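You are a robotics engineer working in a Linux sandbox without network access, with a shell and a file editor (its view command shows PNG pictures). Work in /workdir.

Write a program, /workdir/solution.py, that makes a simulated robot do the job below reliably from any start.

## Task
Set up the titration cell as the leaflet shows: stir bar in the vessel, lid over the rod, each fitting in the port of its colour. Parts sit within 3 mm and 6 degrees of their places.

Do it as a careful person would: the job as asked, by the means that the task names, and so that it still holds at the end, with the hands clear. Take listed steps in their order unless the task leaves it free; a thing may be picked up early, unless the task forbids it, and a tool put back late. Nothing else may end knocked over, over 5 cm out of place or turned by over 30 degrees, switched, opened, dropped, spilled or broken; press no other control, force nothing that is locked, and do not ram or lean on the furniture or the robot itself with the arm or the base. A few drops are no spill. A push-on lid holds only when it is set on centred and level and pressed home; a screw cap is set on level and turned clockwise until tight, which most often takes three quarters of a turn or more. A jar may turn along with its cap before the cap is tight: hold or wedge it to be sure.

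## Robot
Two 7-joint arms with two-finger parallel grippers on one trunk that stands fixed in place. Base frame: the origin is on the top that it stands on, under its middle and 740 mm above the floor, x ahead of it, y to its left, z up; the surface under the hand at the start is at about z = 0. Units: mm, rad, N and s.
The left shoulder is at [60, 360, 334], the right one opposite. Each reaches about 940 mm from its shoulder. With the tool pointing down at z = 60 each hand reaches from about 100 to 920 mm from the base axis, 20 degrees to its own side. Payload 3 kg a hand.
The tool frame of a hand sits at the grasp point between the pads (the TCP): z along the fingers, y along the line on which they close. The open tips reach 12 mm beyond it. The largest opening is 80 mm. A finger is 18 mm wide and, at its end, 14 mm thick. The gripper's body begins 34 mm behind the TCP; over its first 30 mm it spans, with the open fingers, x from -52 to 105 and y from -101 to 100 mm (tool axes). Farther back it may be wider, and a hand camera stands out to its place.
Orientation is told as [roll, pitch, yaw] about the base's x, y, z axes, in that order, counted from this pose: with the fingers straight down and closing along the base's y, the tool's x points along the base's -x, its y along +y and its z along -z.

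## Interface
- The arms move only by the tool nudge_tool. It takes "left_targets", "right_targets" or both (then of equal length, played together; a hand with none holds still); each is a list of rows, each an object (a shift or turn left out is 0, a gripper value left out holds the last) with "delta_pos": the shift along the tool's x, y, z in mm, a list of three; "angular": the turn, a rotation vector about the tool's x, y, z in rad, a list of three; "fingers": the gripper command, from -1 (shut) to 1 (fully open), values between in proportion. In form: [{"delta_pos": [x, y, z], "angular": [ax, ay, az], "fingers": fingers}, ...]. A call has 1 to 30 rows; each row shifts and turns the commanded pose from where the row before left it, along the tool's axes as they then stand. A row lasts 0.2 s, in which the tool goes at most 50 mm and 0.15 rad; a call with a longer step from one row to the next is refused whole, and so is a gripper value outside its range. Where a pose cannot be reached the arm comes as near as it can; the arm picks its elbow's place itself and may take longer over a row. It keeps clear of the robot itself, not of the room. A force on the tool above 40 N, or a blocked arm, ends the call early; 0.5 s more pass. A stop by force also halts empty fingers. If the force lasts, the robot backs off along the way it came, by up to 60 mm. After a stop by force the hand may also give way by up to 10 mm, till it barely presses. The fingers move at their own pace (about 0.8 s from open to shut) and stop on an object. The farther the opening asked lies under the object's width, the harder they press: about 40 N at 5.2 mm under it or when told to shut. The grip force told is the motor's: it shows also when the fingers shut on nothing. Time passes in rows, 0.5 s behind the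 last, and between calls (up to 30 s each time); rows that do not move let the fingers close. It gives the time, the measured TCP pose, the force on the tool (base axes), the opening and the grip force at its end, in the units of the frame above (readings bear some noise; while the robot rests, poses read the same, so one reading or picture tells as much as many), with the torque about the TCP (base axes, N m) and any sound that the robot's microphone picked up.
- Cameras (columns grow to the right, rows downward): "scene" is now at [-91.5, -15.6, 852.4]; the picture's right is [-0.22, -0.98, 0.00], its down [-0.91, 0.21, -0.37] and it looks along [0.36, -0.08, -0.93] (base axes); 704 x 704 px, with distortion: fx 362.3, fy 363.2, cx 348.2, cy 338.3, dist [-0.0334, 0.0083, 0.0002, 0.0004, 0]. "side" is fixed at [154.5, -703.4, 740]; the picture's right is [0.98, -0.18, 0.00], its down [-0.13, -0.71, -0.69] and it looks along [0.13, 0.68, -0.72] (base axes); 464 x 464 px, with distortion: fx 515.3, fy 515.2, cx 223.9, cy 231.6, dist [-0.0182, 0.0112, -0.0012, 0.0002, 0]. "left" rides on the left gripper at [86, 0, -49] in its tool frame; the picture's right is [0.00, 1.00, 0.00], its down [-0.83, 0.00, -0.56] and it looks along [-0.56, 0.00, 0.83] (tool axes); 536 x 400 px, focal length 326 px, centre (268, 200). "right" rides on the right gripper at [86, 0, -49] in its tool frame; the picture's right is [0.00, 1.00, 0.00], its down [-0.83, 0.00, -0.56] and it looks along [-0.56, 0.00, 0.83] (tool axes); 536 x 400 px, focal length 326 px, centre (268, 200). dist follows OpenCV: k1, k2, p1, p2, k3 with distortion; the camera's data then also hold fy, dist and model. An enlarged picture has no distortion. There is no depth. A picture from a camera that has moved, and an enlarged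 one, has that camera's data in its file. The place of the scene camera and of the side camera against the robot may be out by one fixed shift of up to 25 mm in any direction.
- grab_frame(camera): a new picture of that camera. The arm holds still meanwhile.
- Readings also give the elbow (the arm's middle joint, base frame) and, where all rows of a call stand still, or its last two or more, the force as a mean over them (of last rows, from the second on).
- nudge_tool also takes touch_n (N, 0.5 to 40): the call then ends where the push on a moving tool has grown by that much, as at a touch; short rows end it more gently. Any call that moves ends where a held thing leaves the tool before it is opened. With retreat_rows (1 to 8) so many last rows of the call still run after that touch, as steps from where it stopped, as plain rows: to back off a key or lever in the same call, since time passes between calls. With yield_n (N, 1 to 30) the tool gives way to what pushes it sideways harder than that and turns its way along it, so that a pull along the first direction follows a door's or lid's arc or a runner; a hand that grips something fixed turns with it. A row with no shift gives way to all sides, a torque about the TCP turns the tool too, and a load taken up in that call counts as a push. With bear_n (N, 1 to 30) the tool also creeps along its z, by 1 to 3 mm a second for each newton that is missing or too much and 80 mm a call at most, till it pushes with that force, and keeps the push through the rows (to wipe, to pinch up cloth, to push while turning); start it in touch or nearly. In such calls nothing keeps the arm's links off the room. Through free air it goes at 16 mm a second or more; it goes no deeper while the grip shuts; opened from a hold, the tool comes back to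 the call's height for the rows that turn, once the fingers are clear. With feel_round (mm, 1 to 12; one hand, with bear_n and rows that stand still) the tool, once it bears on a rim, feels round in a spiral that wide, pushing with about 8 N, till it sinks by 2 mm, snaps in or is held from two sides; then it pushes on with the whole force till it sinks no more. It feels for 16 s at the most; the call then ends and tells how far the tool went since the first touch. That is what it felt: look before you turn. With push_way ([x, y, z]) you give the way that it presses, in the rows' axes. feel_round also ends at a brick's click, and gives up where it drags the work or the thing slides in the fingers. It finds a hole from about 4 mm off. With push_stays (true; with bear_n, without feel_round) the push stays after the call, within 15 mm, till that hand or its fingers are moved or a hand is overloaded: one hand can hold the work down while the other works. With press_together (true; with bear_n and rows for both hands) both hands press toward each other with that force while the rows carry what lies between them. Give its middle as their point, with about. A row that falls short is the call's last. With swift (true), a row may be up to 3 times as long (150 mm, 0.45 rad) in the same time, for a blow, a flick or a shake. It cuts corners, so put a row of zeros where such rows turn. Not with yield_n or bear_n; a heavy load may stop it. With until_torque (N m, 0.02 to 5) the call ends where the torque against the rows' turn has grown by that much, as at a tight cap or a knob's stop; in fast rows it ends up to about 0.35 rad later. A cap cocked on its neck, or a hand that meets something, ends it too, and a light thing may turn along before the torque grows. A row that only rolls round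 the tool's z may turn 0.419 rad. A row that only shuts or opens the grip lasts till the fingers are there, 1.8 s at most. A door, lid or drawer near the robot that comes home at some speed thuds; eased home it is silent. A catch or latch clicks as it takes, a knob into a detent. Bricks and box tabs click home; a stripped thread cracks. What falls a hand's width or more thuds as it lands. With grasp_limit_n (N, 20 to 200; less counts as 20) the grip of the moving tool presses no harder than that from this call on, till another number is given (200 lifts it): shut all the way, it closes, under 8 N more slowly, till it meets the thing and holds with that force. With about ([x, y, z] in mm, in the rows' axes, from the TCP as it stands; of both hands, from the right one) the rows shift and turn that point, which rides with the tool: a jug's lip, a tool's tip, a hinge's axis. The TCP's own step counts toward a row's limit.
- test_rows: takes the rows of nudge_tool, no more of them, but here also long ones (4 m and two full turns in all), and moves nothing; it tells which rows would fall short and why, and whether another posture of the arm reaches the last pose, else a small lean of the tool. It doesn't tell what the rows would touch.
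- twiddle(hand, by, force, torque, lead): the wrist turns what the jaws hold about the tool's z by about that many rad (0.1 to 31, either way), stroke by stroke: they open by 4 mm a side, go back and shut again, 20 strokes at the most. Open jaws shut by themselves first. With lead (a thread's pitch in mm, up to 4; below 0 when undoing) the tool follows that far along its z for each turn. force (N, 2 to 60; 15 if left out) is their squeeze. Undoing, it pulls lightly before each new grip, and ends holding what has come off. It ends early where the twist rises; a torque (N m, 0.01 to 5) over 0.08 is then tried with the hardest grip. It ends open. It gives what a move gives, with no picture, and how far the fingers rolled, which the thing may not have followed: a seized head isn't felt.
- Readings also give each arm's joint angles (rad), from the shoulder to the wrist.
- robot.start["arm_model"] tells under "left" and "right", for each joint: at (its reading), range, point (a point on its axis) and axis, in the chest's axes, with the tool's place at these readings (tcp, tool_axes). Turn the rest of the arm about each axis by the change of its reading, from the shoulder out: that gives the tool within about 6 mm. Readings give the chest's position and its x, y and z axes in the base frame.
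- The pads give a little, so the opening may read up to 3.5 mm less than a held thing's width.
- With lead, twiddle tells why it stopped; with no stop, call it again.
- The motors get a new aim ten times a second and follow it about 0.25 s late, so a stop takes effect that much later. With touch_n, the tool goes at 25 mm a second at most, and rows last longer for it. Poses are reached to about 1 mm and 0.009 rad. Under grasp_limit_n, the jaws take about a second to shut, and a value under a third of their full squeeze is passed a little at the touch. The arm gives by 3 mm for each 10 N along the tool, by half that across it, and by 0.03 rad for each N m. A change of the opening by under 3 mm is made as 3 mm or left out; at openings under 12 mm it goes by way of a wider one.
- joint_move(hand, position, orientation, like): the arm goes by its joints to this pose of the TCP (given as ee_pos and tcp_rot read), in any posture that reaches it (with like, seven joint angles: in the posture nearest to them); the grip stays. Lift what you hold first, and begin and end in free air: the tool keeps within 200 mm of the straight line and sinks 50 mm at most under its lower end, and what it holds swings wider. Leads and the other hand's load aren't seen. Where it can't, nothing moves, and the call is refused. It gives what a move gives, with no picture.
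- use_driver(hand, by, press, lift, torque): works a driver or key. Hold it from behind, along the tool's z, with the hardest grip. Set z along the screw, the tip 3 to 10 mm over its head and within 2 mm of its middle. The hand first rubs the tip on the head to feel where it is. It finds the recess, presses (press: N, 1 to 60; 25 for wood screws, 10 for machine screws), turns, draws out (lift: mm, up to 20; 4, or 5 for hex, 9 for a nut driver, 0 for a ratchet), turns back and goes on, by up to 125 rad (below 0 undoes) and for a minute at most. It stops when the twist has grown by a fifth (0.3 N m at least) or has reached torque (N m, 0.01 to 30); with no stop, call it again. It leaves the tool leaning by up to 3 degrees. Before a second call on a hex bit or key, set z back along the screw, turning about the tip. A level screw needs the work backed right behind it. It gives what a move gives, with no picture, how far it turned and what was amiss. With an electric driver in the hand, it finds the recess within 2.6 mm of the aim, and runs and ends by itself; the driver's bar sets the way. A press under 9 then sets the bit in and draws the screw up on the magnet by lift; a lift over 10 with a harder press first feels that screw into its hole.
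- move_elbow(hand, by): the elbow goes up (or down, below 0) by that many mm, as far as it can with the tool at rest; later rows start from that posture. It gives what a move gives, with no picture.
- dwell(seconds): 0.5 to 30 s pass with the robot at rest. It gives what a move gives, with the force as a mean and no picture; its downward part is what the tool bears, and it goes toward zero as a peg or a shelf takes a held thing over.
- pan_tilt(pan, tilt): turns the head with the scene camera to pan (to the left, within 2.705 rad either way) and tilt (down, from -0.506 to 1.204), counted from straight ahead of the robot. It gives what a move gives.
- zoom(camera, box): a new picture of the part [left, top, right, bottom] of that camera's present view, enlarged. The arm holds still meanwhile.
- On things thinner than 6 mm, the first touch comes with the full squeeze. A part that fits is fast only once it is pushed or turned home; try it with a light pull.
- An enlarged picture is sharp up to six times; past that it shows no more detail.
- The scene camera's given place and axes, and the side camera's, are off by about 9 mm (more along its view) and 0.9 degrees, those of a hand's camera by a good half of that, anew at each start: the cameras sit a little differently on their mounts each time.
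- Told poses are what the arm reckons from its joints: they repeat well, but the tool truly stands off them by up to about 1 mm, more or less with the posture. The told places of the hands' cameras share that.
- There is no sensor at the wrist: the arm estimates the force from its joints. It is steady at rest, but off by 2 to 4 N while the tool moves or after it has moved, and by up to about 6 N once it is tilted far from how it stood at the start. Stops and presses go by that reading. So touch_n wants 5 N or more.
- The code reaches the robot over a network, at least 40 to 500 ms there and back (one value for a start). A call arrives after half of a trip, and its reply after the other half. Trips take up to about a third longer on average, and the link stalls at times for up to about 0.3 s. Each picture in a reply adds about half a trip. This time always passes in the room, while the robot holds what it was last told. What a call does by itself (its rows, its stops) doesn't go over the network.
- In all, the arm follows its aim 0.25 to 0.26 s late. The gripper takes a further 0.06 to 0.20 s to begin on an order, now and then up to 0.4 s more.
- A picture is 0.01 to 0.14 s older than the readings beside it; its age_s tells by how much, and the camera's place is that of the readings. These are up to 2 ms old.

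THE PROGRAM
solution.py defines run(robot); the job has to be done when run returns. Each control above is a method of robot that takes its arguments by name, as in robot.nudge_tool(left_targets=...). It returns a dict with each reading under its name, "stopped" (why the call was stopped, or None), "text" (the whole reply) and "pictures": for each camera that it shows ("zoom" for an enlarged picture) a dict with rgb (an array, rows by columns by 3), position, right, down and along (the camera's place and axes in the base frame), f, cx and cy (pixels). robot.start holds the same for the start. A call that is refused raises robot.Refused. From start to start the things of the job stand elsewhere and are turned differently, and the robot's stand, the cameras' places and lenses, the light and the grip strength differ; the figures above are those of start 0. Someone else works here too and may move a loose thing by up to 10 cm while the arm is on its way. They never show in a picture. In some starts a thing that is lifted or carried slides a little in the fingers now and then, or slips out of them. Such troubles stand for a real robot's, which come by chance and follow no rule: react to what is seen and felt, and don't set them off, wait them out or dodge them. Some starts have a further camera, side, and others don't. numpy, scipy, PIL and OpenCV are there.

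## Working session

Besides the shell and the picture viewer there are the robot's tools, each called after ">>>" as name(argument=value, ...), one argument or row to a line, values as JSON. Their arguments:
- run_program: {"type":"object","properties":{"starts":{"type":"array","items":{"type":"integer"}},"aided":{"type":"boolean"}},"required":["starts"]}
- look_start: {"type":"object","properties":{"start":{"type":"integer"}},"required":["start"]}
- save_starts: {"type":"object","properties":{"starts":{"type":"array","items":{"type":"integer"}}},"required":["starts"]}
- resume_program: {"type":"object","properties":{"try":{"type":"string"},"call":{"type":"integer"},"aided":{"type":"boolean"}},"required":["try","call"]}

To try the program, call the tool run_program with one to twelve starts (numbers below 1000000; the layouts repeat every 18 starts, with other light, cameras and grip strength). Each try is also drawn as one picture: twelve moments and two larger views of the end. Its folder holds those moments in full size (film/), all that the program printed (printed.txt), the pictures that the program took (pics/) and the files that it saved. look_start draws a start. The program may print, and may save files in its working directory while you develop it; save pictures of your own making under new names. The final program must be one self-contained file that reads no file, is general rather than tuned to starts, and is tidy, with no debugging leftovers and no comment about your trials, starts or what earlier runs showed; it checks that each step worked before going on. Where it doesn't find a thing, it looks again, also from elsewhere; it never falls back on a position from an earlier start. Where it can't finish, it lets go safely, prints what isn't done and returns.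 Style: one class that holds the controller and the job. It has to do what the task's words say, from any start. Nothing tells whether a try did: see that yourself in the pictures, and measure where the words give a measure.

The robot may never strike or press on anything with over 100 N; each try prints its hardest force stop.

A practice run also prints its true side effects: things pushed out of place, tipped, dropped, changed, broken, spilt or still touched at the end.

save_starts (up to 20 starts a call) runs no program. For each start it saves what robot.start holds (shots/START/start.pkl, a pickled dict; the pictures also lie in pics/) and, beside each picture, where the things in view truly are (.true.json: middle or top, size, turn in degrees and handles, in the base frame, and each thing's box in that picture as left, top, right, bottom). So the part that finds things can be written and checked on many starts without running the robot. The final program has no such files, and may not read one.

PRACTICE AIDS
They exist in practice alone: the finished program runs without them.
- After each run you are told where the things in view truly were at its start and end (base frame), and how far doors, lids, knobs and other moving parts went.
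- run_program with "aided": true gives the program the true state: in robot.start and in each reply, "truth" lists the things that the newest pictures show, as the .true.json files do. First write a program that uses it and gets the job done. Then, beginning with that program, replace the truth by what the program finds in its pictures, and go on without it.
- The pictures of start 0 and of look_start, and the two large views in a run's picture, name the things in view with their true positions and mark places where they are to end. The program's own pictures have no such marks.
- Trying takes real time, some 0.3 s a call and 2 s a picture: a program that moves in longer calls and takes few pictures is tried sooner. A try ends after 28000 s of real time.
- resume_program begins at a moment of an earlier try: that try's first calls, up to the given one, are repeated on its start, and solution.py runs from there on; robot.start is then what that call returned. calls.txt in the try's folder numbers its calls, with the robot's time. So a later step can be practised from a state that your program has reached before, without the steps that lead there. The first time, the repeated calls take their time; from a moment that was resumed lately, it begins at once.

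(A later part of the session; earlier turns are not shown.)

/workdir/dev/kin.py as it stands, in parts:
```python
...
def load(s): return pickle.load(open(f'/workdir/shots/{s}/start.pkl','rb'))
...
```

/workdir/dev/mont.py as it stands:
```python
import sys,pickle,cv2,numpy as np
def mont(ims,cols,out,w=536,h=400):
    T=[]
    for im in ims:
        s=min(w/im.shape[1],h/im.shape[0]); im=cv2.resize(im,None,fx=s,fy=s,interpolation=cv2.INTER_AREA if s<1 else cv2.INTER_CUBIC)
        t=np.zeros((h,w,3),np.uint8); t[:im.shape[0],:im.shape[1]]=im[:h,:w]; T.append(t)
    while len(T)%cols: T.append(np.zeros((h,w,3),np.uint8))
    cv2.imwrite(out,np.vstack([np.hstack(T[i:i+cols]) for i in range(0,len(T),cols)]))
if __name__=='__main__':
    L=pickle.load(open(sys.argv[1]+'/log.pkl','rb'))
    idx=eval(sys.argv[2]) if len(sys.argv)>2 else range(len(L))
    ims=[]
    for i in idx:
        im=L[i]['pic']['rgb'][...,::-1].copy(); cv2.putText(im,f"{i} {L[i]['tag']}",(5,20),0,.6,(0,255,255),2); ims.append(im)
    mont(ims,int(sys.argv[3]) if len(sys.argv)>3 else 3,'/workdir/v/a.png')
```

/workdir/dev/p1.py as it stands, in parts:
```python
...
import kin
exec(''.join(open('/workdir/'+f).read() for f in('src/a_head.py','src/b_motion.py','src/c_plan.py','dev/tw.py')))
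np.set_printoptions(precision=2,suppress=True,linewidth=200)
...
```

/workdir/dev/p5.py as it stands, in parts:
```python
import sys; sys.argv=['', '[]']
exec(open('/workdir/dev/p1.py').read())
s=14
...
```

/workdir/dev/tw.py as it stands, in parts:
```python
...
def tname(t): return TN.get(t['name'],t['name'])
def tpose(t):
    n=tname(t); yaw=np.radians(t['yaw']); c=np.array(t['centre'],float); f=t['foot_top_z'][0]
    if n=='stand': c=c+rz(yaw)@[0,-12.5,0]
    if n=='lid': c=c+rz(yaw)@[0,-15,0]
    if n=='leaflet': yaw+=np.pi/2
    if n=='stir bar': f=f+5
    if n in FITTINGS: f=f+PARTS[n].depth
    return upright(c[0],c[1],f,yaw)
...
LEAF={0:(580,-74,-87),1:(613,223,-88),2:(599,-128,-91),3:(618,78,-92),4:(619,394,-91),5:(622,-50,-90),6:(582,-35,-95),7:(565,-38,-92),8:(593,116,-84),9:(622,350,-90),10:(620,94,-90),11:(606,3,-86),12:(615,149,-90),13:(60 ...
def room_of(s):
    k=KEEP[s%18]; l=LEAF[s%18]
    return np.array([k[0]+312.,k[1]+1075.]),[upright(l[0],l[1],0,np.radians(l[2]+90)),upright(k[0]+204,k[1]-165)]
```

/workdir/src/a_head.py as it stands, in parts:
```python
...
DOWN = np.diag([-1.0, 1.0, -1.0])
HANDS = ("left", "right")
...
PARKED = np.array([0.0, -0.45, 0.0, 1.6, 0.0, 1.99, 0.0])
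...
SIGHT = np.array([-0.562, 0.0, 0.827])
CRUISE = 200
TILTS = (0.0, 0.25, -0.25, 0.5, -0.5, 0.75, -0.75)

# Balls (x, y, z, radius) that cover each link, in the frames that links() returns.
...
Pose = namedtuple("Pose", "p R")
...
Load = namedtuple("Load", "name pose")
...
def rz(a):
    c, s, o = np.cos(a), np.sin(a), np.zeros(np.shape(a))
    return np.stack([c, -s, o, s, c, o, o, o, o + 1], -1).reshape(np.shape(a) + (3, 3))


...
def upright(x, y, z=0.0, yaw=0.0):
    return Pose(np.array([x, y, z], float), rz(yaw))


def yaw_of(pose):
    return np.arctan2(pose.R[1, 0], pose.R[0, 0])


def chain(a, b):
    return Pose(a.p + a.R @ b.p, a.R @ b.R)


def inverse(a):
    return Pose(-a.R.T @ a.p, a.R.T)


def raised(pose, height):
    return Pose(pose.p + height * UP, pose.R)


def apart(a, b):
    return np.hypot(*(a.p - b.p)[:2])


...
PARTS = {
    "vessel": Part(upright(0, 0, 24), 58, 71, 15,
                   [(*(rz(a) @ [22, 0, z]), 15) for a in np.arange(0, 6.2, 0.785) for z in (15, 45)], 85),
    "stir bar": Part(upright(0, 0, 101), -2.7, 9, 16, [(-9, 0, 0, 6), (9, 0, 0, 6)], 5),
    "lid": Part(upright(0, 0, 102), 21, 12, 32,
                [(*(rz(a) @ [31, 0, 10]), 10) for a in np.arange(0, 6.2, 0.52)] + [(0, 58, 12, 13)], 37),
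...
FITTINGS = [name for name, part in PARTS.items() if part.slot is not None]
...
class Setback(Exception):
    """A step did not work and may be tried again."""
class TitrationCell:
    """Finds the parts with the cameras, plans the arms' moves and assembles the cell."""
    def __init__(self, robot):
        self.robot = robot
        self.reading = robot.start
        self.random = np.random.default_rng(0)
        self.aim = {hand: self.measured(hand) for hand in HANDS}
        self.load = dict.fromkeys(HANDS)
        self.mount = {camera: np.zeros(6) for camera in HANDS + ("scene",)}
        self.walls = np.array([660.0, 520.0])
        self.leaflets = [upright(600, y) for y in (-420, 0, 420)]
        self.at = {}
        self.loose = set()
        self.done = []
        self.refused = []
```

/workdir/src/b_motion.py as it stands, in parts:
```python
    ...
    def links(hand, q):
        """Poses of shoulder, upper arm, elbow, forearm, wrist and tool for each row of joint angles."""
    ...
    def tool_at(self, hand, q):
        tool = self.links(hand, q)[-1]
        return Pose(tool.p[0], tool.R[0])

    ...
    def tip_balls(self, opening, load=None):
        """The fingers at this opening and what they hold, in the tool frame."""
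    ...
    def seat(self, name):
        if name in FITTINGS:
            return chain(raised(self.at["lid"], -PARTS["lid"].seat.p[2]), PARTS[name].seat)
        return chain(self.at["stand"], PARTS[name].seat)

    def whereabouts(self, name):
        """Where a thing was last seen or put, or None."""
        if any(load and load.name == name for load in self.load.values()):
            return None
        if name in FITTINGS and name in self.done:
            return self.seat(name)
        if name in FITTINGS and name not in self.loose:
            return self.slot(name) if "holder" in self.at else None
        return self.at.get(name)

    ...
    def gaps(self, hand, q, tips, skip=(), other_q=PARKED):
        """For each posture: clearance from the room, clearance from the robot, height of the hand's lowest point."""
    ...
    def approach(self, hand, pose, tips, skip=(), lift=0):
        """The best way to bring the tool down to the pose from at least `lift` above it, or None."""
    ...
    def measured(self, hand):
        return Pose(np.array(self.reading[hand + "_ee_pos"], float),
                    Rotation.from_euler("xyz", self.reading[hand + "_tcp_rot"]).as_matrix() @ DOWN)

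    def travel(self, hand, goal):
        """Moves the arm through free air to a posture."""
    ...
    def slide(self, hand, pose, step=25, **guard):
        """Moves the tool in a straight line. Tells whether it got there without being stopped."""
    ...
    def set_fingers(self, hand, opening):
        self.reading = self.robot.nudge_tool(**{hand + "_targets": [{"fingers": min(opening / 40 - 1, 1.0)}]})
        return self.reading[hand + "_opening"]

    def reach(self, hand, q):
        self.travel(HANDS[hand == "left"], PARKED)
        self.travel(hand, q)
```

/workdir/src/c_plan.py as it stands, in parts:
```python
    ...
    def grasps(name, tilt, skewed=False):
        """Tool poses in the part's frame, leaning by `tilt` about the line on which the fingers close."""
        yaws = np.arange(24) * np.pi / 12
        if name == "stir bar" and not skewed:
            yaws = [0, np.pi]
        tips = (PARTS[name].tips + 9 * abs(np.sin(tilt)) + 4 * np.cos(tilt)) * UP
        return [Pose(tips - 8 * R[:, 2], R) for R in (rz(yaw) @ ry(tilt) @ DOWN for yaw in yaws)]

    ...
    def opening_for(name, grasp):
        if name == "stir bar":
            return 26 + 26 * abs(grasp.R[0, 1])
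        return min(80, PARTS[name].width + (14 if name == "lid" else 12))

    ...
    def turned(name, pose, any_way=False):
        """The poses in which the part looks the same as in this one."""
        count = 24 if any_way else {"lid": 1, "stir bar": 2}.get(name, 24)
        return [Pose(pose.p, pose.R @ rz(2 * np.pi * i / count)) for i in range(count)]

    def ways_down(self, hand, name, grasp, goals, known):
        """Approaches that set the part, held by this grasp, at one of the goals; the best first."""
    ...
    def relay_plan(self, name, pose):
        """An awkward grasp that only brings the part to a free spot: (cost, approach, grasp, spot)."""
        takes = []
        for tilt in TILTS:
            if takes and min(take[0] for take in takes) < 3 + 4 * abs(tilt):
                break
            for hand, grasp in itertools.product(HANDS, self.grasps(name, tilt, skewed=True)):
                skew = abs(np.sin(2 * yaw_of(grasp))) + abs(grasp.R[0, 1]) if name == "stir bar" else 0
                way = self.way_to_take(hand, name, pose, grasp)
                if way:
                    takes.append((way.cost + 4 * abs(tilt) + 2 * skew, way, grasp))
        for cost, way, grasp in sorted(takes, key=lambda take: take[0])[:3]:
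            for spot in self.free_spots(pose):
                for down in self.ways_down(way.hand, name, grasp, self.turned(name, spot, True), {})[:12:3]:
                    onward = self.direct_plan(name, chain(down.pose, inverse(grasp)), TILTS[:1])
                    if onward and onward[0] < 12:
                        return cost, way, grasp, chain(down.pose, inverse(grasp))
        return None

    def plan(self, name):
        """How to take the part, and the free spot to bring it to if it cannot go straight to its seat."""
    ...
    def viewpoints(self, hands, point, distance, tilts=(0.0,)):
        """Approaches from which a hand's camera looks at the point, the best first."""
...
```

```bash
cd /workdir && python3 - <<'E'
import re
a=open('src/a_head.py').read()
a=a.replace('''        self.mount = {camera: np.zeros(6) for camera in HANDS + ("scene",)}
''','''        self.mount = {hand: np.zeros(6) for hand in HANDS}
''').replace('''        self.at = {}
''','''        self.at = {}
        self.lid_play = upright(0, 0)
''').replace("CRUISE = 200\n","CRUISE = 200\nTOUCH = 10\n")
open('src/a_head.py','w').write(a)
b=open('src/b_motion.py').read()
b=b.replace('''        if name in FITTINGS:
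            return chain(raised(self.at["lid"], -PARTS["lid"].seat.p[2]), PARTS[name].seat)
        return chain(self.at["stand"], PARTS[name].seat)
''','''        on_lid = name == "lid" or name in FITTINGS
        return chain(chain(self.at["stand"], self.lid_play) if on_lid else self.at["stand"], PARTS[name].seat)
''').replace("if name in FITTINGS and name in self.done:","if name in self.done:")
open('src/b_motion.py','w').write(b)
c=open('src/c_plan.py').read()
c=c.replace("if onward and onward[0] < 12:","if onward and onward[0] < 12 + least:")
c=c.replace('''        takes = []
        for tilt in TILTS:''','''        least = min((down.cost for hand in HANDS for grasp in self.grasps(name, 0)[:24:2] for down in self.ways_down(
            hand, name, grasp, self.turned(name, self.seat(name))[:2], {})), default=0)
        takes = []
        for tilt in TILTS:''')
open('src/c_plan.py','w').write(c)
E
cat > src/e_job.py <<'E'

    # ---------------------------------------------------------------- finding things

    def sweep(self, near):
        """Yields views of the table from above, beginning near a point; then once more from other places."""
        for start, distance, tilts in ((170, 480, (0.5, 0.25)), (60, 340, (0.25, 0.0))):
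            points = [np.array([x, y, 0.0]) for x in np.arange(start, self.walls[0] - 200, 250)
                      for y in np.arange(start - 350, self.walls[1] - 40, 300)]
            for point in sorted(points, key=lambda point: np.linalg.norm(point - near)):
                view = self.look_at(point, distance, tilts)
                if view:
                    yield view

    def look_at(self, point, distance, tilts=(0.0, 0.25)):
        ways = self.viewpoints([hand for hand in HANDS if not self.load[hand]], point, distance, tilts)
        if not ways:
            return None
        self.reach(ways[0].hand, ways[0].q)
        return self.look(ways[0].hand)

    def survey(self):
        for hand in HANDS:
            self.travel(hand, PARKED)
        room = [self.look(hand) for hand in HANDS]
        self.map_room(room)
        views = list(itertools.islice(self.sweep(np.array([200.0, 0, 0])), 8))
        for name in THINGS:
            for view in views:
                self.sight(name, view)
        for hand in HANDS:
            self.calibrate(hand)

    def calibrate(self, hand):
        centre = raised(self.at["stand"], 25).p
        near, far = (self.viewpoints([hand], centre, distance, tilts) for distance, tilts in ((200, (0.0,)), (300, (0.3,))))
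        ways = []
        for pool in (near, far, near, far, near):
            if pool:
                ways.append(max(pool, key=lambda way: min(
                    [np.linalg.norm(way.pose.R - other.pose.R) for other in ways], default=0) - 0.15 * way.cost))
        views = []
        for way in sorted(ways, key=lambda way: way.q[6]):
            self.reach(hand, way.q)
            views.append(self.look(hand))
        self.fit_mount(hand, views)

    def search(self, name):
        last = self.whereabouts(name)
        near = last.p if last else self.at["stand"].p
        view = self.look_at(near, 330)
        if not any(view and self.sight(name, view) for view in itertools.chain([view], self.sweep(near))):
            raise Setback(f"the {name} is nowhere to be seen")

    # ---------------------------------------------------------------- handling

    def close_in(self, way, hover, target):
        """Comes down to `hover` above a working pose, which `target` finds anew in a view before and after.
        Returns that pose, or None if it is no longer about where it was planned."""
        self.reach(way.hand, way.above)
        pose = way.pose
        for last in (False, True):
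            view = self.look(way.hand)
            if last or self.shows(view, way.pose.p):
                pose = target(view)
            if pose is None or apart(pose, way.pose) > 7 or np.linalg.norm(pose.R - way.pose.R) > 0.25:
                self.withdraw(way)
                return None
            if not self.slide(way.hand, raised(pose, hover), 5 if last else 25):
                self.withdraw(way)
                raise Setback(f"the {way.hand} hand met something")
        return pose

    def withdraw(self, way):
        """Lifts the tool straight up to the height from which the approach began."""
        height = self.tool_at(way.hand, way.above).p[2] - self.aim[way.hand].p[2]
        if height > 3:
            self.slide(way.hand, raised(self.aim[way.hand], height), 15)

    def take(self, name):
        """Grips the part and lifts it. Returns the hand, and the free spot to bring it to if there is need."""
        way, grasp, spot = self.plan(name)
        hand = way.hand
        self.set_fingers(hand, self.opening_for(name, grasp))
        found = []

        def target(view):
            found.append(self.sight(name, view))
            return chain(self.whereabouts(name), grasp) if found[-1] else None

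        pose = self.close_in(way, 60, target)
        if pose is None:
            if not found[-1]:
                self.search(name)
            raise Setback(f"the {name} is not where it was")
        if not self.slide(hand, pose, 5, touch_n=TOUCH):
            self.withdraw(way)
            raise Setback(f"the fingers met something beside the {name}")
        if abs(self.set_fingers(hand, 0) - PARTS[name].width) > 3.5:
            self.set_fingers(hand, self.opening_for(name, grasp))
            self.withdraw(way)
            raise Setback(f"the grip on the {name} failed")
        self.load[hand] = Load(name, inverse(grasp))
        self.withdraw(way)
        self.check_load(hand, self.look(hand))
        return hand, spot

    def put(self, hand, spot=None):
        """Sets the held part into its seat, or down at a free spot, and lets go."""
        name, part = self.load[hand].name, PARTS[self.load[hand].name]
        grasp = inverse(self.load[hand].pose)
        ways = self.ways_down(hand, name, grasp, [spot] if spot else self.turned(name, self.seat(name)), {})
        if not ways:
            raise Setback(f"the {hand} arm cannot set the {name} down")
        way = ways[0]
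        twist = chain(inverse(spot or self.seat(name)), chain(way.pose, inverse(grasp)))

        def target(view):
            self.check_load(hand, view)
            if spot or self.sight("stand", view):
                return chain(chain(spot or self.seat(name), twist), inverse(self.load[hand].pose))
            return None

        pose = self.close_in(way, part.depth + 12, target)
        if pose is None:
            raise Setback(f"the place for the {name} is not where it was")
        dropped = name == "stir bar"
        self.slide(hand, raised(pose, 0 if dropped else -6), 4, touch_n=TOUCH)
        if self.measured(hand).p[2] - pose.p[2] > 2.5:
            self.withdraw(way)
            raise Setback(f"the {name} does not go down into its place")
        self.set_fingers(hand, min(80, part.width + (6 if dropped else 9)))
        self.load[hand] = None
        if spot:
            self.at[name] = spot
        else:
            self.done.append(name)
        self.slide(hand, raised(self.aim[hand], 60), 10)
        self.confirm(name, self.look(hand))
        self.withdraw(way)

    def install(self, name):
        hand = next((hand for hand in HANDS if self.load[hand]), None)
        self.put(*((hand,) if hand else self.take(name)))

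    def run(self):
        self.survey()
        for name in PARTS:
            for _ in range(8):
                try:
                    self.install(name)
                except Setback as setback:
                    print(f"{name}: {setback}")
                if name in self.done:
                    break
            else:
                break
        for hand in HANDS:
            self.travel(hand, PARKED)
        print("not done:", [name for name in PARTS if name not in self.done])
E
cat > dev/log.py <<'E'

import pickle, time, traceback, copy
np.set_printoptions(precision=2, suppress=True, linewidth=200)
class Tap:
    """dev: logs every call"""
    def __init__(s, robot):
        s.r = robot; s.start = robot.start; s.Refused = robot.Refused; s.log = []; s.cell = None; s.truth = robot.start.get('truth'); s.t = 0
    def __getattr__(s, n):
        f = getattr(s.r, n)
        def g(**k):
            import sys
            fr = sys._getframe(1); st = []
            while fr and len(st) < 8: st.append(fr.f_code.co_name); fr = fr.f_back
            e = dict(call=n, args=k, stack=st, cpu=time.process_time()); s.log.append(e)
            try: r = f(**k)
            except s.Refused as x: e['refused'] = str(x); print('REFUSED', n, str(x)[:200]); raise
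            e['reply'] = {a: b for a, b in r.items() if a != 'pictures'}
            s.t = r.get('t', s.t); e['t'] = s.t
            if r.get('truth') is not None: s.truth = r['truth']
            if r.get('pictures'):
                p = dict(next(iter(r['pictures'].values()))); p['png'] = cv2.imencode('.png', p.pop('rgb'))[1]; e['pic'] = p
                c = s.cell
                e['state'] = plain({a: b for a, b in vars(c).items() if a in ('aim','load','mount','walls','leaflets','at','lid_play','loose','done','current','origin')})
                e['state']['reading'] = {a: b for a, b in c.reading.items() if a not in ('pictures', 'arm_model')}
            return r
        return g
def plain(x):
    if isinstance(x, tuple) and hasattr(x, '_fields'): return ('NT', type(x).__name__, [plain(v) for v in x])
    if isinstance(x, dict): return {k: plain(v) for k, v in x.items()}
    if isinstance(x, list): return [plain(v) for v in x]
    return copy.deepcopy(x)
def run(robot):
    tap = Tap(robot); cell = tap.cell = DEV(tap)
    try: cell.run()
    except Exception: traceback.print_exc(); print(traceback.format_exc()[-1500:])
    pickle.dump(tap.log, open('log.pkl', 'wb'))
    print('t', tap.t, 'calls', len(tap.log), 'pics', sum('pic' in e for e in tap.log), 'cpu %.0f' % time.process_time())
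E
cat > dev/aided.py <<'E'

THINGS = ("stand", "holder", "vessel", "stir bar", "lid")
class DEV(TitrationCell):
    def is_bare(s, pose): return True
    def look(s, hand):
        r = s.robot.grab_frame(camera=hand); return dict(r['pictures'][hand], truth={tname(t): t for t in r['truth']}, all=r['truth'])
    def shows(s, view, p):
        v = np.array([view['right'], view['down'], view['along']]) @ (p - view['position']); u = v[:2] / v[2] * 326
        return abs(u[0]) < 230 and -170 < u[1] < 90
    def map_room(s, views):
        t = [t for t in s.robot.start['truth'] + views[0]['all'] + views[1]['all'] if t['name'] == 'leaflet']
        k = min(range(18), key=lambda k: min(np.hypot(x['centre'][0] - LEAF[k][0], x['centre'][1] - LEAF[k][1]) for x in t))
        s.walls, s.leaflets = room_of(k); print('layout', k)
    def fit_mount(s, hand, views): print('calib', hand, len(views))
    def sight(s, name, view):
        if name in FITTINGS and name not in s.loose:
            if name not in view['truth']: return False
            name = 'holder'
        t = view['truth'].get(name)
        if t is None: return False
        new, old = tpose(t), s.at.get(name)
        if old is not None and apart(new, old) > 3: print('MOVED', name, old.p, new.p, 't', s.robot.t)
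        if t['tilt'] > 5: print('TILTED', t)
        if old is not None and name in PARTS: new = min(s.turned(name, new), key=lambda p: np.linalg.norm(p.R - old.R))
        if name == 'stand' and 'lid' in s.done and 'lid' in view['truth']:
            s.lid_play = chain(inverse(new), raised(tpose(view['truth']['lid']), -102))
        s.at[name] = new
        return True
    def check_load(s, hand, view):
        name = s.load[hand].name; t = view['truth'].get(name)
        if s.reading[hand + '_opening'] < PARTS[name].width - 4:
            print('DROPPED', name, t, 't', s.robot.t); s.load[hand] = None; s.dropped(hand, name)
        if t:
            exp = chain(s.measured(hand), s.load[hand].pose); d = tpose(t).p - exp.p
            if np.abs(d).max() > 2.2 or t['tilt'] > 2:
                print('SLID', name, d, 'tilt', t['tilt'], 'open', s.reading[hand + '_opening'], 't', s.robot.t)
                s.load[hand] = Load(name, chain(inverse(s.measured(hand)), Pose(exp.p + d, exp.R)))
    def dropped(s, hand, name):
        s.set_fingers(hand, 80); p = s.aim[hand].p * [1, 1, 0]
        for q in (p, s.at.get(name, s.at['holder']).p):
            v = s.look_at(q, 400); print('   after', v and v['truth'].get(name))
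        if name in FITTINGS: raise RuntimeError('fitting dropped')
        s.search(name); raise Setback('dropped')
    def confirm(s, name, view):
        t = view['truth'].get(name)
        if name in s.done:
            s.sight('stand', view)
            if t is None: print('unseen', name); return
            d = tpose(t).p - s.seat(name).p + (name == 'stir bar') * np.array([0, 0, 69])
            if np.abs(d).max() > 1.8 or t['tilt'] > 2 or name == 'stir bar': print('seated', name, d, t['tilt'], t['yaw'] - np.degrees(yaw_of(s.at['stand'])))
        else: print('relayed', name); s.sight(name, view)
E
cat > dev/build.py <<'E'
import sys
mode=sys.argv[1]
R=lambda *f:''.join(open('/workdir/'+x).read() for x in f)
core=('src/a_head.py','src/b_motion.py','src/c_plan.py')
if mode=='aided': s=R(*core,'src/e_job.py','dev/tw.py','dev/aided.py','dev/log.py')
if mode=='dev': s=R(*core,'src/d_see.py','src/e_job.py','dev/tw.py','dev/watch.py','dev/log.py')
if mode=='final': s=R(*core,'src/d_see.py','src/e_job.py')+'\n\ndef run(robot):\n    TitrationCell(robot).run()\n'
open('/workdir/solution.py','w').write(s); compile(s,'s','exec'); print(len(s.splitlines()),'lines')
E
python3 dev/build.py aided
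```

```text
827 lines
```

>>> run_program(
  starts=[0,14],
  aided=true,
)

```text
start 0: the program ran to its end; ended at 226 s after 139 calls; force stops 0; side effects: none; picture: runs/013_start0/film.png
truly, at the start (base frame, mm): cell stand middle [249.0, -35.0, 70.0], turned -105.0 degrees; titration vessel middle [397.0, 10.0, 43.0], turned 157.0 degrees; long stir bar middle [457.0, 176.0, 5.0], turned -99.0 degrees; cell lid middle [146.0, 184.0, 19.0], turned -161.0 degrees; electrode sleeve middle [214.0, -216.0, 98.0], turned -69.0 degrees; glass electrode middle [270.0, -366.0, 79.0], turned -69.0 degrees; dosing tip middle [242.0, -291.0, 81.0], turned -69.0 degrees; temperature probe middle [256.0, -328.0, 83.0], turned -69.0 degrees; drying tube middle [285.0, -403.0, 117.0], turned -69.0 degrees; port stopper middle [228.0, -253.0, 107.0], turned -69.0 degrees; leaflet middle [580.0, -74.0, 133.0], turned -87.0 degrees; keeper disc middle [418.0, -525.0, 12.0], turned -90.0 degrees; fitting holder middle [249.0, -310.0, 49.0], turned -69.0 degrees; slotted carrier middle [273.0, -525.0, 18.0], turned -90.0 degrees; leaflet middle [622.0, -690.0, 133.0], turned -90.0 degrees; basket foot middle [278.0, -690.0, 74.0], turned -90.0 degrees
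truly, at the end (base frame, mm): cell stand middle [249.0, -35.0, 70.0], turned -105.0 degrees; titration vessel middle [237.0, -31.0, 67.0], turned -150.0 degrees; long stir bar middle [233.0, -30.0, 33.0], turned -105.0 degrees; cell lid middle [146.0, 184.0, 19.0], turned -161.0 degrees; electrode sleeve middle [214.0, -216.0, 98.0], turned -69.0 degrees; glass electrode middle [270.0, -366.0, 79.0], turned -69.0 degrees; dosing tip middle [242.0, -291.0, 81.0], turned -69.0 degrees; temperature probe middle [256.0, -328.0, 83.0], turned -69.0 degrees; drying tube middle [285.0, -403.0, 117.0], turned -69.0 degrees; port stopper middle [228.0, -253.0, 107.0], turned -69.0 degrees
layout 0
calib left 5
calib right 5
relayed stir bar
seated stir bar [-3.93  1.76 -1.  ] 45 1.4210854715202004e-14
REFUSED joint_move it found no way there; nothing moved
lid: the right arm refuses a move
REFUSED joint_move it found no way there; nothing moved
lid: the right arm refuses a move
REFUSED joint_move it found no way there; nothing moved
lid: the right arm refuses a move
REFUSED joint_move it found no way there; nothing moved
lid: the right arm refuses a move
REFUSED joint_move it found no way there; nothing moved
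lid: the right arm refuses a move
REFUSED joint_move it found no way there; nothing moved
lid: the right arm refuses a move
REFUSED joint_move it found no way there; nothing moved
lid: the right arm refuses a move
REFUSED joint_move it found no way there; nothing moved
lid: the right arm refuses a move
not done: ['lid', 'sleeve', 'stopper', 'temperature probe', 'dosing tip', 'drying tube', 'electrode']
t 226.0 calls 139 pics 38 cpu 21

start 14: the program ran to its end; ended at 155 s after 72 calls; force stops 0; side effects: none; picture: runs/013_start14/film.png
truly, at the start (base frame, mm): cell stand middle [174.0, 198.0, 70.0], turned -130.0 degrees; titration vessel middle [317.0, 423.0, 43.0], turned -172.0 degrees; long stir bar middle [469.0, 370.0, 5.0], turned 71.0 degrees; cell lid middle [352.0, 293.0, 19.0], turned -95.0 degrees; electrode sleeve middle [275.0, 16.0, 98.0], turned -75.0 degrees; glass electrode middle [316.0, -139.0, 79.0], turned -75.0 degrees; dosing tip middle [296.0, -61.0, 81.0], turned -75.0 degrees; temperature probe middle [306.0, -100.0, 83.0], turned -75.0 degrees; drying tube middle [327.0, -177.0, 117.0], turned -75.0 degrees; port stopper middle [286.0, -23.0, 107.0], turned -75.0 degrees; leaflet middle [622.0, 150.0, 133.0], turned -90.0 degrees; fitting holder middle [301.0, -81.0, 49.0], turned -75.0 degrees
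truly, at the end (base frame, mm): cell stand middle [174.0, 198.0, 70.0], turned -130.0 degrees; titration vessel middle [165.0, 207.0, 67.0], turned -69.0 degrees; long stir bar middle [469.0, 370.0, 5.0], turned 71.0 degrees; cell lid middle [352.0, 293.0, 19.0], turned -95.0 degrees; electrode sleeve middle [275.0, 16.0, 98.0], turned -75.0 degrees; glass electrode middle [316.0, -139.0, 79.0], turned -75.0 degrees; dosing tip middle [296.0, -61.0, 81.0], turned -75.0 degrees; temperature probe middle [306.0, -100.0, 83.0], turned -75.0 degrees; drying tube middle [327.0, -177.0, 117.0], turned -75.0 degrees; port stopper middle [286.0, -23.0, 107.0], turned -75.0 degrees
layout 14
calib left 3
calib right 3
REFUSED joint_move it found no way there; nothing moved
vessel: the right arm refuses a move
stir bar: no arm can take the stir bar
stir bar: no arm can take the stir bar
stir bar: no arm can take the stir bar
stir bar: no arm can take the stir bar
stir bar: no arm can take the stir bar
stir bar: no arm can take the stir bar
stir bar: no arm can take the stir bar
stir bar: no arm can take the stir bar
not done: ['stir bar', 'lid', 'sleeve', 'stopper', 'temperature probe', 'dosing tip', 'drying tube', 'electrode']
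t 155.2 calls 72 pics 22 cpu 138
```

```bash
cd /workdir && cat > dev/L.py <<'E'
import sys,time,pickle,glob,os; sys.path.insert(0,'/workdir/dev')
_f=['src/a_head.py','src/b_motion.py','src/c_plan.py']+(['src/d_see.py'] if os.path.exists('/workdir/src/d_see.py') else [])+['src/e_job.py','dev/tw.py']
exec(compile(''.join(open('/workdir/'+f).read() for f in _f),'sol','exec'))
from mont import mont
np.set_printoptions(precision=2,suppress=True,linewidth=200)
def unplain(x):
    if isinstance(x,tuple) and len(x)==3 and isinstance(x[0],str) and x[0]=='NT': return globals()[x[1]](*[unplain(v) for v in x[2]])
    if isinstance(x,dict): return {k:unplain(v) for k,v in x.items()}
    if isinstance(x,list): return [unplain(v) for v in x]
    return x
def log(r): return pickle.load(open(glob.glob('/workdir/runs/%s*'%r)[0]+'/log.pkl','rb'))
def rgb(e): return cv2.imdecode(e['pic']['png'],1)
class Rb: pass
def cell(e):
    st=unplain(e['state']); r=Rb(); r.start=st['reading']; c=TitrationCell(r); vars(c).update(st); return c
def sheet(L,idx,out='a',cols=3,w=536,h=400):
    ims=[]
    for i in idx:
        im=rgb(L[i])[...,::-1].copy(); cv2.putText(im,'%d %s'%(i,'<'.join(L[i]['stack'][1:4])),(5,18),0,.5,(0,255,255),1); ims.append(im)
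    mont(ims,cols,'/workdir/v/%s.png'%out,w,h)
def pics(L): return [i for i,e in enumerate(L) if 'pic' in e]
E
cat > dev/r1.py <<'E'
from L import *
for r in sys.argv[1:]:
    L=log(r); seen=0
    for i,e in enumerate(L):
        if 'pic' in e: c=cell(e)
        if 'reply' in e and 'left_ee_pos' in e['reply']: last=e['reply']
        if 'refused' in e and seen<2:
            seen+=1
            h=e['args']['hand']; a=np.array(last[h+'_joint angles']); b=np.array(e['args']['like']); o=np.array(last[HANDS[h=='left']+'_joint angles'])
            print(r,i,h,e['stack'][:4],a,b,o,sep='\n  ')
            q=np.linspace(a,b,9); print(c.links(h,q)[-1].p.T); print(np.array(c.gaps(h,q,c.tip_balls(last[h+'_opening']),other_q=o)))
E
cd dev; python3 r1.py 013_start0 013_start14
```

```text
013_start0
  122
  right
  ['travel', 'reach', 'close_in', 'take']
  [ 1.32  0.18 -0.04  2.31 -0.2   0.53 -2.38]
  [ 1.56  0.2  -0.13  2.34 -0.14  0.36 -2.69]
  [ 0.   -0.45  0.    1.6  -0.    1.99  0.  ]
[[223.8  213.62 203.36 193.01 182.59 172.09 161.54 150.92 140.25]
 [160.67 165.98 171.05 175.88 180.47 184.82 188.92 192.79 196.4 ]
 [175.68 175.31 175.02 174.8  174.66 174.6  174.61 174.69 174.85]]
[[122.86 125.34 128.37 131.95 136.05 140.67 143.06 143.11 143.27]
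 [ 47.61  39.15  31.64  25.21  20.01  16.17  13.79  12.9   13.51]
 [162.83 162.57 162.36 162.21 162.11 162.07 162.05 162.11 162.27]]
013_start0
  124
  right
  ['travel', 'reach', 'close_in', 'take']
  [ 1.31  0.18 -0.04  2.31 -0.2   0.54 -2.38]
  [ 1.56  0.2  -0.13  2.34 -0.14  0.36 -2.69]
  [ 0.   -0.45  0.    1.6  -0.    1.99  0.  ]
[[224.27 214.05 203.73 193.33 182.85 172.29 161.67 150.99 140.25]
 [160.11 165.5  170.65 175.56 180.22 184.64 188.81 192.73 196.4 ]
 [175.46 175.11 174.84 174.65 174.54 174.5  174.54 174.66 174.85]]
[[122.56 125.05 128.1  131.7  135.84 140.5  143.   143.08 143.27]
 [ 48.23  39.67  32.06  25.54  20.25  16.33  13.88  12.94  13.51]
 [162.59 162.35 162.17 162.05 161.98 161.97 161.99 162.08 162.27]]
013_start14
  57
  right
  ['travel', 'reach', 'close_in', 'put']
  [ 1.24  0.89  0.02  1.03 -0.04  0.97 -3.05]
  [ 1.17  0.35 -0.18  1.58  0.31  0.44 -0.77]
  [-0.01 -0.45  0.    1.6   0.01  1.99  0.  ]
[[315.96 332.7  350.59 369.48 389.15 409.38 429.92 450.48 470.78]
 [421.3  417.27 410.46 400.74 387.98 372.04 352.84 330.3  304.41]
 [232.35 261.   289.98 319.15 348.31 377.25 405.71 433.42 460.05]]
[[192.37 186.36 184.71 169.89 169.29 174.34 183.04 189.78 174.78]
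 [ 55.29  75.    95.95  70.85  50.86  38.46  35.93  44.14  61.38]
 [219.71 243.6  267.13 291.04 316.16 342.7  370.93 401.59 417.17]]
```

```bash
cd /workdir/dev && cat > r2.py <<'E'
from L import *
L=log('013_start0')
for i,e in enumerate(L):
    if 78<i<122:
        r=e.get('reply',{}); t=[t for t in r.get('truth',[]) if 'stir' in t['name']]
        h=e['args'].get('hand') or e['args'].get('camera') or ('left' if 'left_targets' in e['args'] else 'right')
        print(i,e['call'][:5],h[0],e['stack'][1],e.get('t'),r.get(h+'_ee_pos'),r.get(h+'_tcp_rot'),r.get(h+'_opening'),[(x['centre'],x['yaw'],x['tilt']) for x in t],(r.get('stopped') or '')[:30], r.get('sound',''))
print([k for k in L[100]['reply']]); print(L[116]['reply']['text'])
sheet(L,pics(L)[:12],'a'); sheet(L,pics(L)[12:24],'b')
E
python3 r2.py
```

```text
79 grab_ l close_in 133.3 None None None [([457.0, 176.0, 5.0], -99.0, 0)]  
80 nudge l close_in 135.7 [457.2, 176.0, 74.5] [0.003, 0.0, -1.466] 32.6 [([457.0, 176.0, 5.0], -99.0, 0)]  
81 grab_ l close_in 135.7 None None None [([457.0, 176.0, 5.0], -99.0, 0)]  
82 nudge l close_in 137.1 [456.9, 176.1, 74.7] [0.003, 0.0, -1.466] 32.6 [([457.0, 176.0, 5.0], -99.0, 0)]  
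83 nudge l take 140.2 [457.5, 176.4, 14.3] [0.003, 0.0, -1.466] 32.6 [([457.0, 176.0, 5.0], -99.0, 0)]  
84 nudge l take 141.6 [457.4, 176.5, 14.3] [0.003, 0.0, -1.466] 8.7 [([457.0, 177.0, 5.0], -84.0, 0)]  
85 nudge l withdraw 145.2 [456.6, 176.8, 214.4] [0.002, 0.0, -1.466] 8.7 [([457.0, 177.0, 206.0], -84.0, 0)]  
86 grab_ l take 145.2 None None None [([457.0, 177.0, 206.0], -84.0, 0)]  
87 joint l reach 149.9 [440.4, 320.4, 214.6] [-0.001, 0.002, 1.307] 8.7 [([440.0, 320.0, 205.0], 75.0, 0)]  
88 grab_ l close_in 149.9 None None None [([440.0, 320.0, 205.0], 75.0, 0)]  
89 nudge l close_in 152.5 [439.9, 320.5, 42.1] [-0.003, 0.002, 1.305] 8.7 [([440.0, 320.0, 33.0], 75.0, 1)]  
90 grab_ l close_in 152.5 None None None [([440.0, 320.0, 33.0], 75.0, 0)]  
91 nudge l close_in 153.9 [439.9, 320.5, 42.0] [-0.002, 0.002, 1.307] 8.7 [([440.0, 320.0, 33.0], 75.0, 0)]  
92 nudge l put 156.0 [439.8, 320.8, 14.1] [-0.002, 0.002, 1.307] 8.7 [([440.0, 320.0, 5.0], 75.0, 0)]  
93 nudge l put 157.2 [439.7, 320.8, 14.1] [-0.002, 0.002, 1.307] 14.7 [([439.0, 320.0, 5.0], 75.0, 0)]  
94 nudge l put 159.2 [440.2, 320.4, 74.4] [-0.003, 0.002, 1.307] 14.7 [([439.0, 320.0, 5.0], 75.0, 0)]  
95 grab_ l put 159.2 None None None [([439.0, 320.0, 5.0], 75.0, 0)]  
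96 nudge l withdraw 162.3 [440.1, 320.1, 214.6] [-0.002, 0.002, 1.307] 14.7 [([439.0, 320.0, 5.0], 75.0, 0)]  
97 nudge l take 163.7 [440.2, 320.1, 214.3] [-0.002, 0.002, 1.307] 25.8 [([439.0, 320.0, 5.0], 75.0, 0)]  
98 joint l reach 164.7 [439.4, 320.3, 214.3] [-0.002, 0.002, 1.307] 25.8 [([439.0, 320.0, 5.0], 75.0, 0)]  
99 grab_ l close_in 164.7 None None None [([439.0, 320.0, 5.0], 75.0, 0)]  
100 nudge l close_in 167.1 [439.3, 320.2, 74.8] [-0.002, 0.002, 1.307] 25.8 [([439.0, 320.0, 5.0], 75.0, 0)]  
101 grab_ l close_in 167.1 None None None [([439.0, 320.0, 5.0], 75.0, 0)]  
102 nudge l close_in 168.5 [439.0, 320.2, 74.7] [-0.002, 0.002, 1.307] 25.8 [([439.0, 320.0, 5.0], 75.0, 0)]  
103 nudge l take 171.7 [439.2, 320.5, 14.7] [-0.002, 0.002, 1.307] 25.8 [([439.0, 320.0, 5.0], 75.0, 0)]  
104 nudge l take 173.0 [439.1, 320.5, 14.8] [-0.002, 0.002, 1.307] 8.7 [([439.0, 320.0, 5.0], 75.0, 0)]  
105 nudge l withdraw 176.6 [438.7, 320.2, 214.7] [-0.002, 0.002, 1.307] 8.7 [([439.0, 320.0, 205.0], 75.0, 0)]  
106 grab_ l take 176.6 None None None [([439.0, 320.0, 205.0], 75.0, 0)]  
107 joint l reach 180.9 [236.8, -32.1, 230.6] [0.002, 0.0, -1.829] 8.7 [([237.0, -32.0, 221.0], -105.0, 0)]  
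108 grab_ l close_in 180.9 None None None [([237.0, -32.0, 221.0], -105.0, 0)]  
109 nudge l close_in 182.9 [236.6, -31.0, 137.8] [0.002, 0.002, -1.829] 8.7 [([237.0, -31.0, 128.0], -105.0, 0)]  
110 grab_ l close_in 182.9 None None None [([237.0, -31.0, 128.0], -105.0, 0)]  
111 nudge l close_in 184.3 [236.7, -31.0, 138.2] [0.002, 0.0, -1.827] 8.7 [([237.0, -31.0, 129.0], -105.0, 0)]  
112 nudge l put 186.6 [237.3, -31.2, 110.7] [0.0, 0.002, -1.835] 8.7 [([237.0, -31.0, 101.0], -105.0, 0)]  
113 nudge l put 187.8 [237.3, -31.1, 110.7] [0.0, 0.002, -1.835] 14.7 [([234.0, -30.0, 33.0], -105.0, 42)]  
114 nudge l put 190.0 [237.0, -31.3, 171.0] [0.0, 0.002, -1.835] 14.7 [([233.0, -30.0, 33.0], -105.0, 45)]  
115 grab_ l put 190.0 None None None [([233.0, -30.0, 33.0], -105.0, 45)]  
116 nudge l withdraw 192.0 [236.7, -31.2, 230.5] [0.002, 0.0, -1.835] 14.7 [([233.0, -30.0, 33.0], -105.0, 45)]  
117 nudge r take 194.7 [402.1, -359.8, 679.6] [0.0, -0.002, -0.002] 25.6 [([233.0, -30.0, 33.0], -105.0, 45)]  
118 joint l reach 196.6 [440.8, 105.4, 458.9] [0.002, -0.002, -0.93] 14.7 [([233.0, -30.0, 33.0], -105.0, 45)]  
119 joint l reach 198.4 [401.4, 360.1, 680.5] [0.002, -0.001, 0.002] 14.7 [([233.0, -30.0, 33.0], -105.0, 45)]  
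120 joint r reach 201.4 [496.0, -54.8, 439.9] [-0.082, 0.052, 1.862] 25.6 [([233.0, -30.0, 33.0], -105.0, 45)]  
121 joint r reach 204.0 [223.9, 160.3, 175.4] [0.023, 0.157, -2.461] 25.6 [([233.0, -30.0, 33.0], -105.0, 45)]  
['stopped', 'text', 't', 'left_ee_pos', 'left_tcp_rot', 'left_ft_force', 'left_torque', 'left_opening', 'left_grasp_force', 'left_joint angles', 'left_elbow', 'right_ee_pos', 'right_tcp_rot', 'right_ft_force', 'right_torque', 'right_opening', 'right_grasp_force', 'right_joint angles', 'right_elbow', "left joints allow a turn about the tool's z of", 'chest position', 'chest axes', 'head pan, tilt', 'truth']
t: 192.0
left_ee_pos: [236.7, -31.2, 230.5]
left_tcp_rot: [0.002, 0.0, -1.835]
left_ft_force: [0.3, 0.3, 0.4]
left_torque: [0.03, -0.03, -0.23]
left_opening: 14.7
left_grasp_force: 0.1
left_joint angles: [0.939, -0.206, 0.211, 2.587, 0.061, 0.757, -0.733]
left_elbow: [54.9, 338.0, 660.0]
right_ee_pos: [402.1, -359.8, 679.7]
right_tcp_rot: [0.0, -0.002, -0.002]
right_ft_force: [-1.1, -1.4, 0.1]
right_torque: [0.33, -0.17, -0.25]
right_opening: 79.9
right_grasp_force: 0.0
right_joint angles: [0.0, -0.449, 0.0, 1.599, 0.0, 1.99, 0.002]
right_elbow: [-3.0, -360.0, 655.0]
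left joints allow a turn about the tool's z of: [2.967, -3.491]
chest position: [-0.1, 0.1, 334.0]
chest axes: [[1.0, 0.0, 0.0], [0.0, 1.0, 0.0], [0.0, 0.0, 1.0]]
head pan, tilt: [-0.223, 1.194]
```

View /workdir/v/a.png

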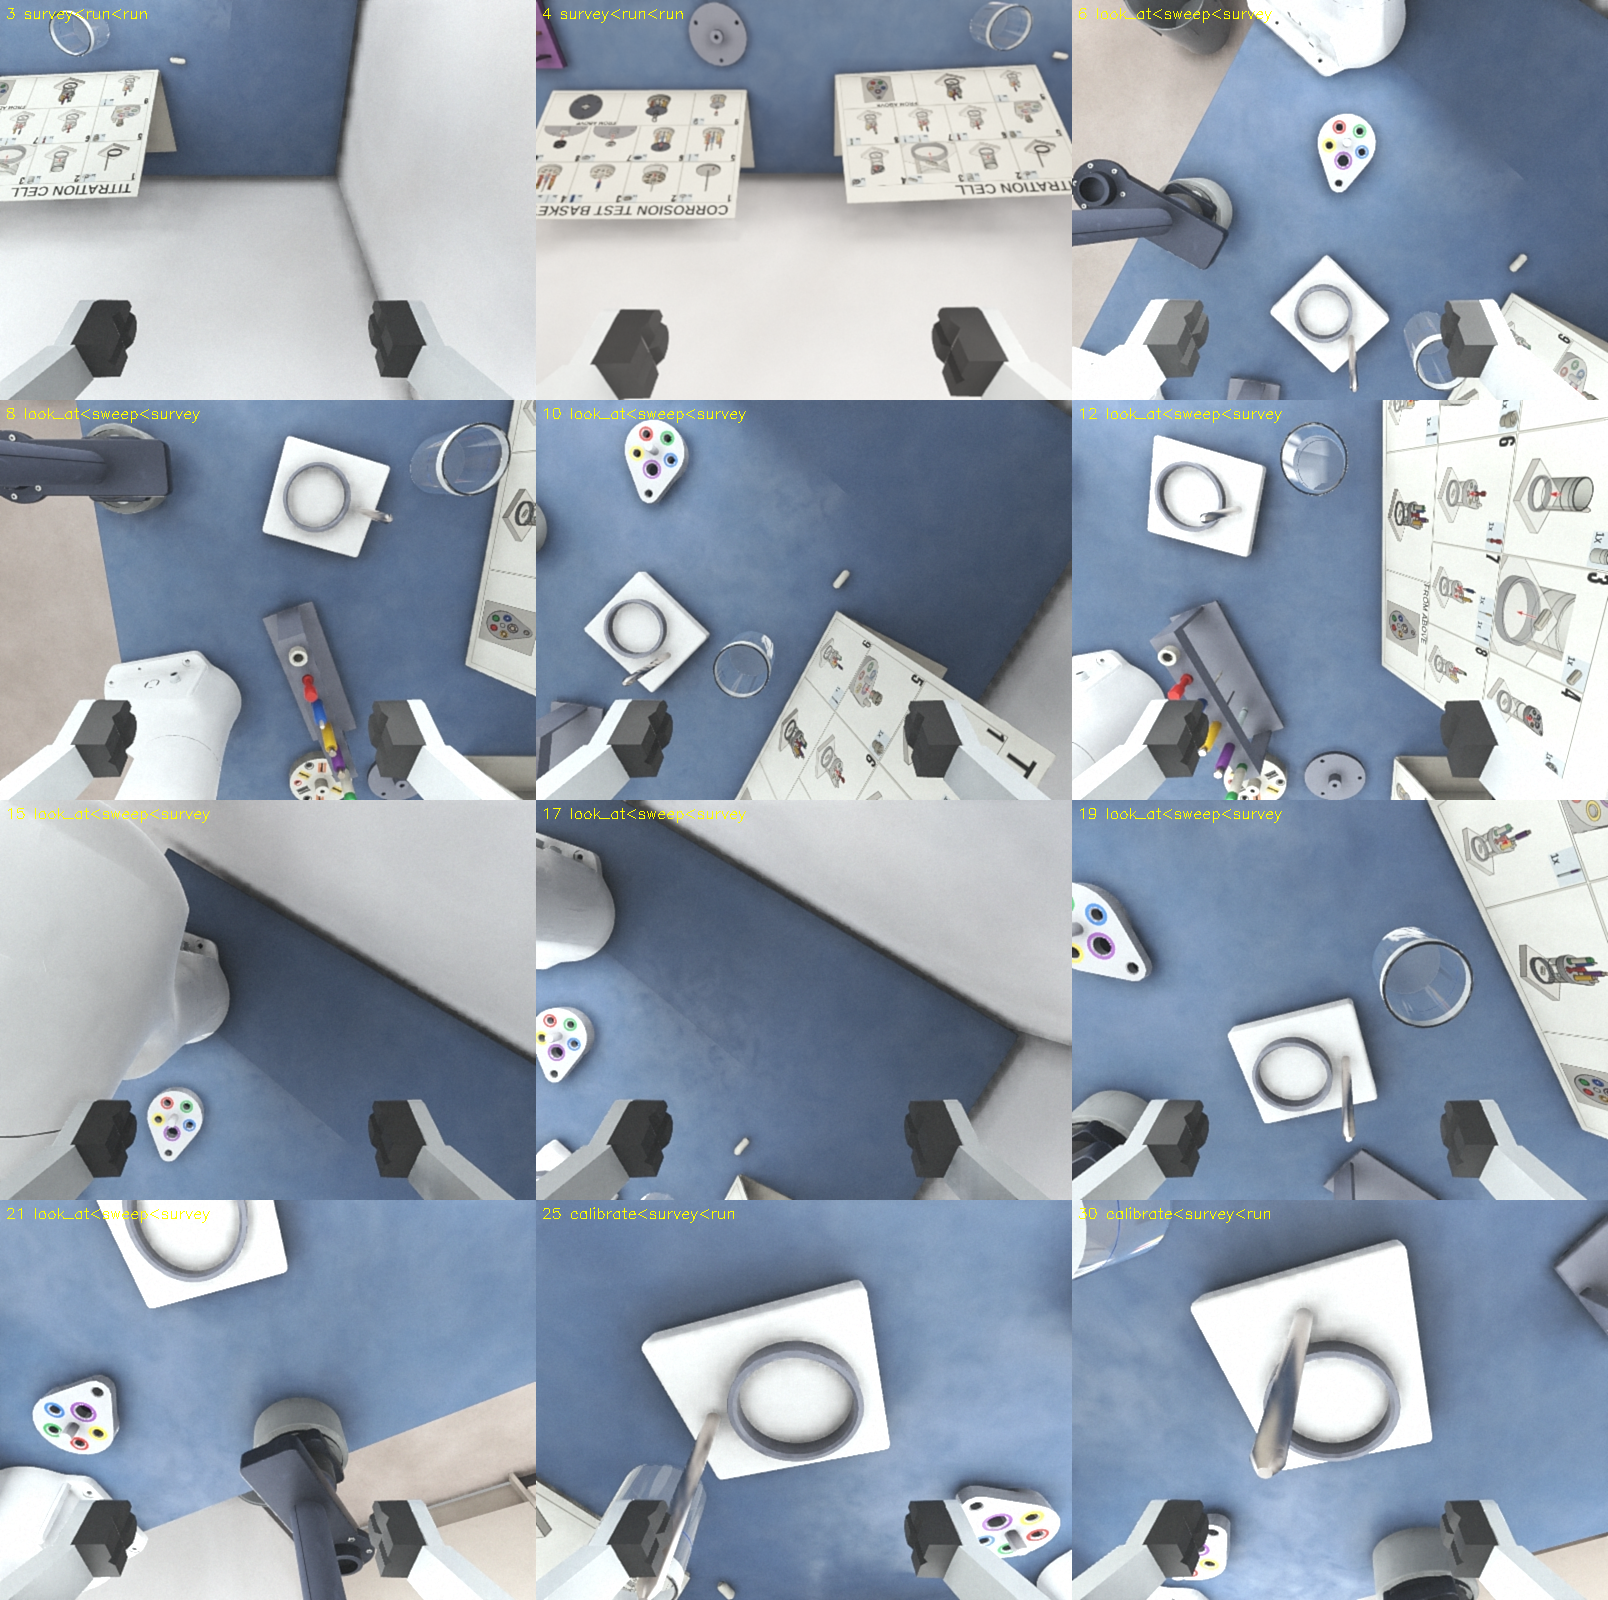

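```bash
cd /workdir && cat > dev/drop.py <<'E'

CFG=[('across',110,14.3,15,200),('across',110,14.3,40,200),('across',110,13.2,15,20),('across',84,14.3,15,200),('ends',124,14.3,36,200),('ends',124,14.3,36,20)]
def run(robot):
    c=TitrationCell(robot); h='left'
    for k in HANDS: c.travel(k,PARKED)
    c.walls,c.leaflets=room_of(0)
    def bar(): return [t for t in c.reading['truth'] if 'stir' in t['name']][0]
    c.travel(h,c.approach(h,Pose(np.array([440,230,200.]),rz(-1.7)@DOWN),c.tip_balls(80)).q); c.reading['truth']=robot.grab_frame(camera=h)['truth']
    spot=np.array([380,300,0.])
    for kind,z,gz,op,lim in CFG:
        out=[]
        for i in range(10):
            t=bar(); yaw=np.radians(t['yaw'])+(np.pi/2 if kind=='ends' else 0); yaw=(yaw+1.7+np.pi/2)%np.pi-np.pi/2-1.7
            P=Pose(np.array([*t['centre'][:2],gz]),rz(yaw)@DOWN)
            c.set_fingers(h,44 if kind=='ends' else 26); c.slide(h,raised(P,25),45); c.slide(h,P,10)
            c.reading=robot.nudge_tool(left_targets=[{'fingers':-1}],grasp_limit_n=lim); w=c.reading['left_opening']
            Q=Pose(spot+[0,0,z-28],rz(-1.7+0.1*(i%3))@DOWN); c.slide(h,raised(P,20),20); c.slide(h,Q,40)
            a=bar(); c.set_fingers(h,op); c.reading=robot.dwell(seconds=1.); b=bar()
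            d=rz(-np.radians(a['yaw']))@(np.array(b['centre'])-a['centre'])
            out.append('%.0f,%.0f/%d/%d'%(d[0],d[1],(b['yaw']-a['yaw']+90)%180-90,b['tilt']))
        print(kind,z,gz,op,lim,w,' '.join(out))
E
cat src/a_head.py src/b_motion.py src/c_plan.py dev/tw.py dev/drop.py > solution.py
```

```text
(no output)
```

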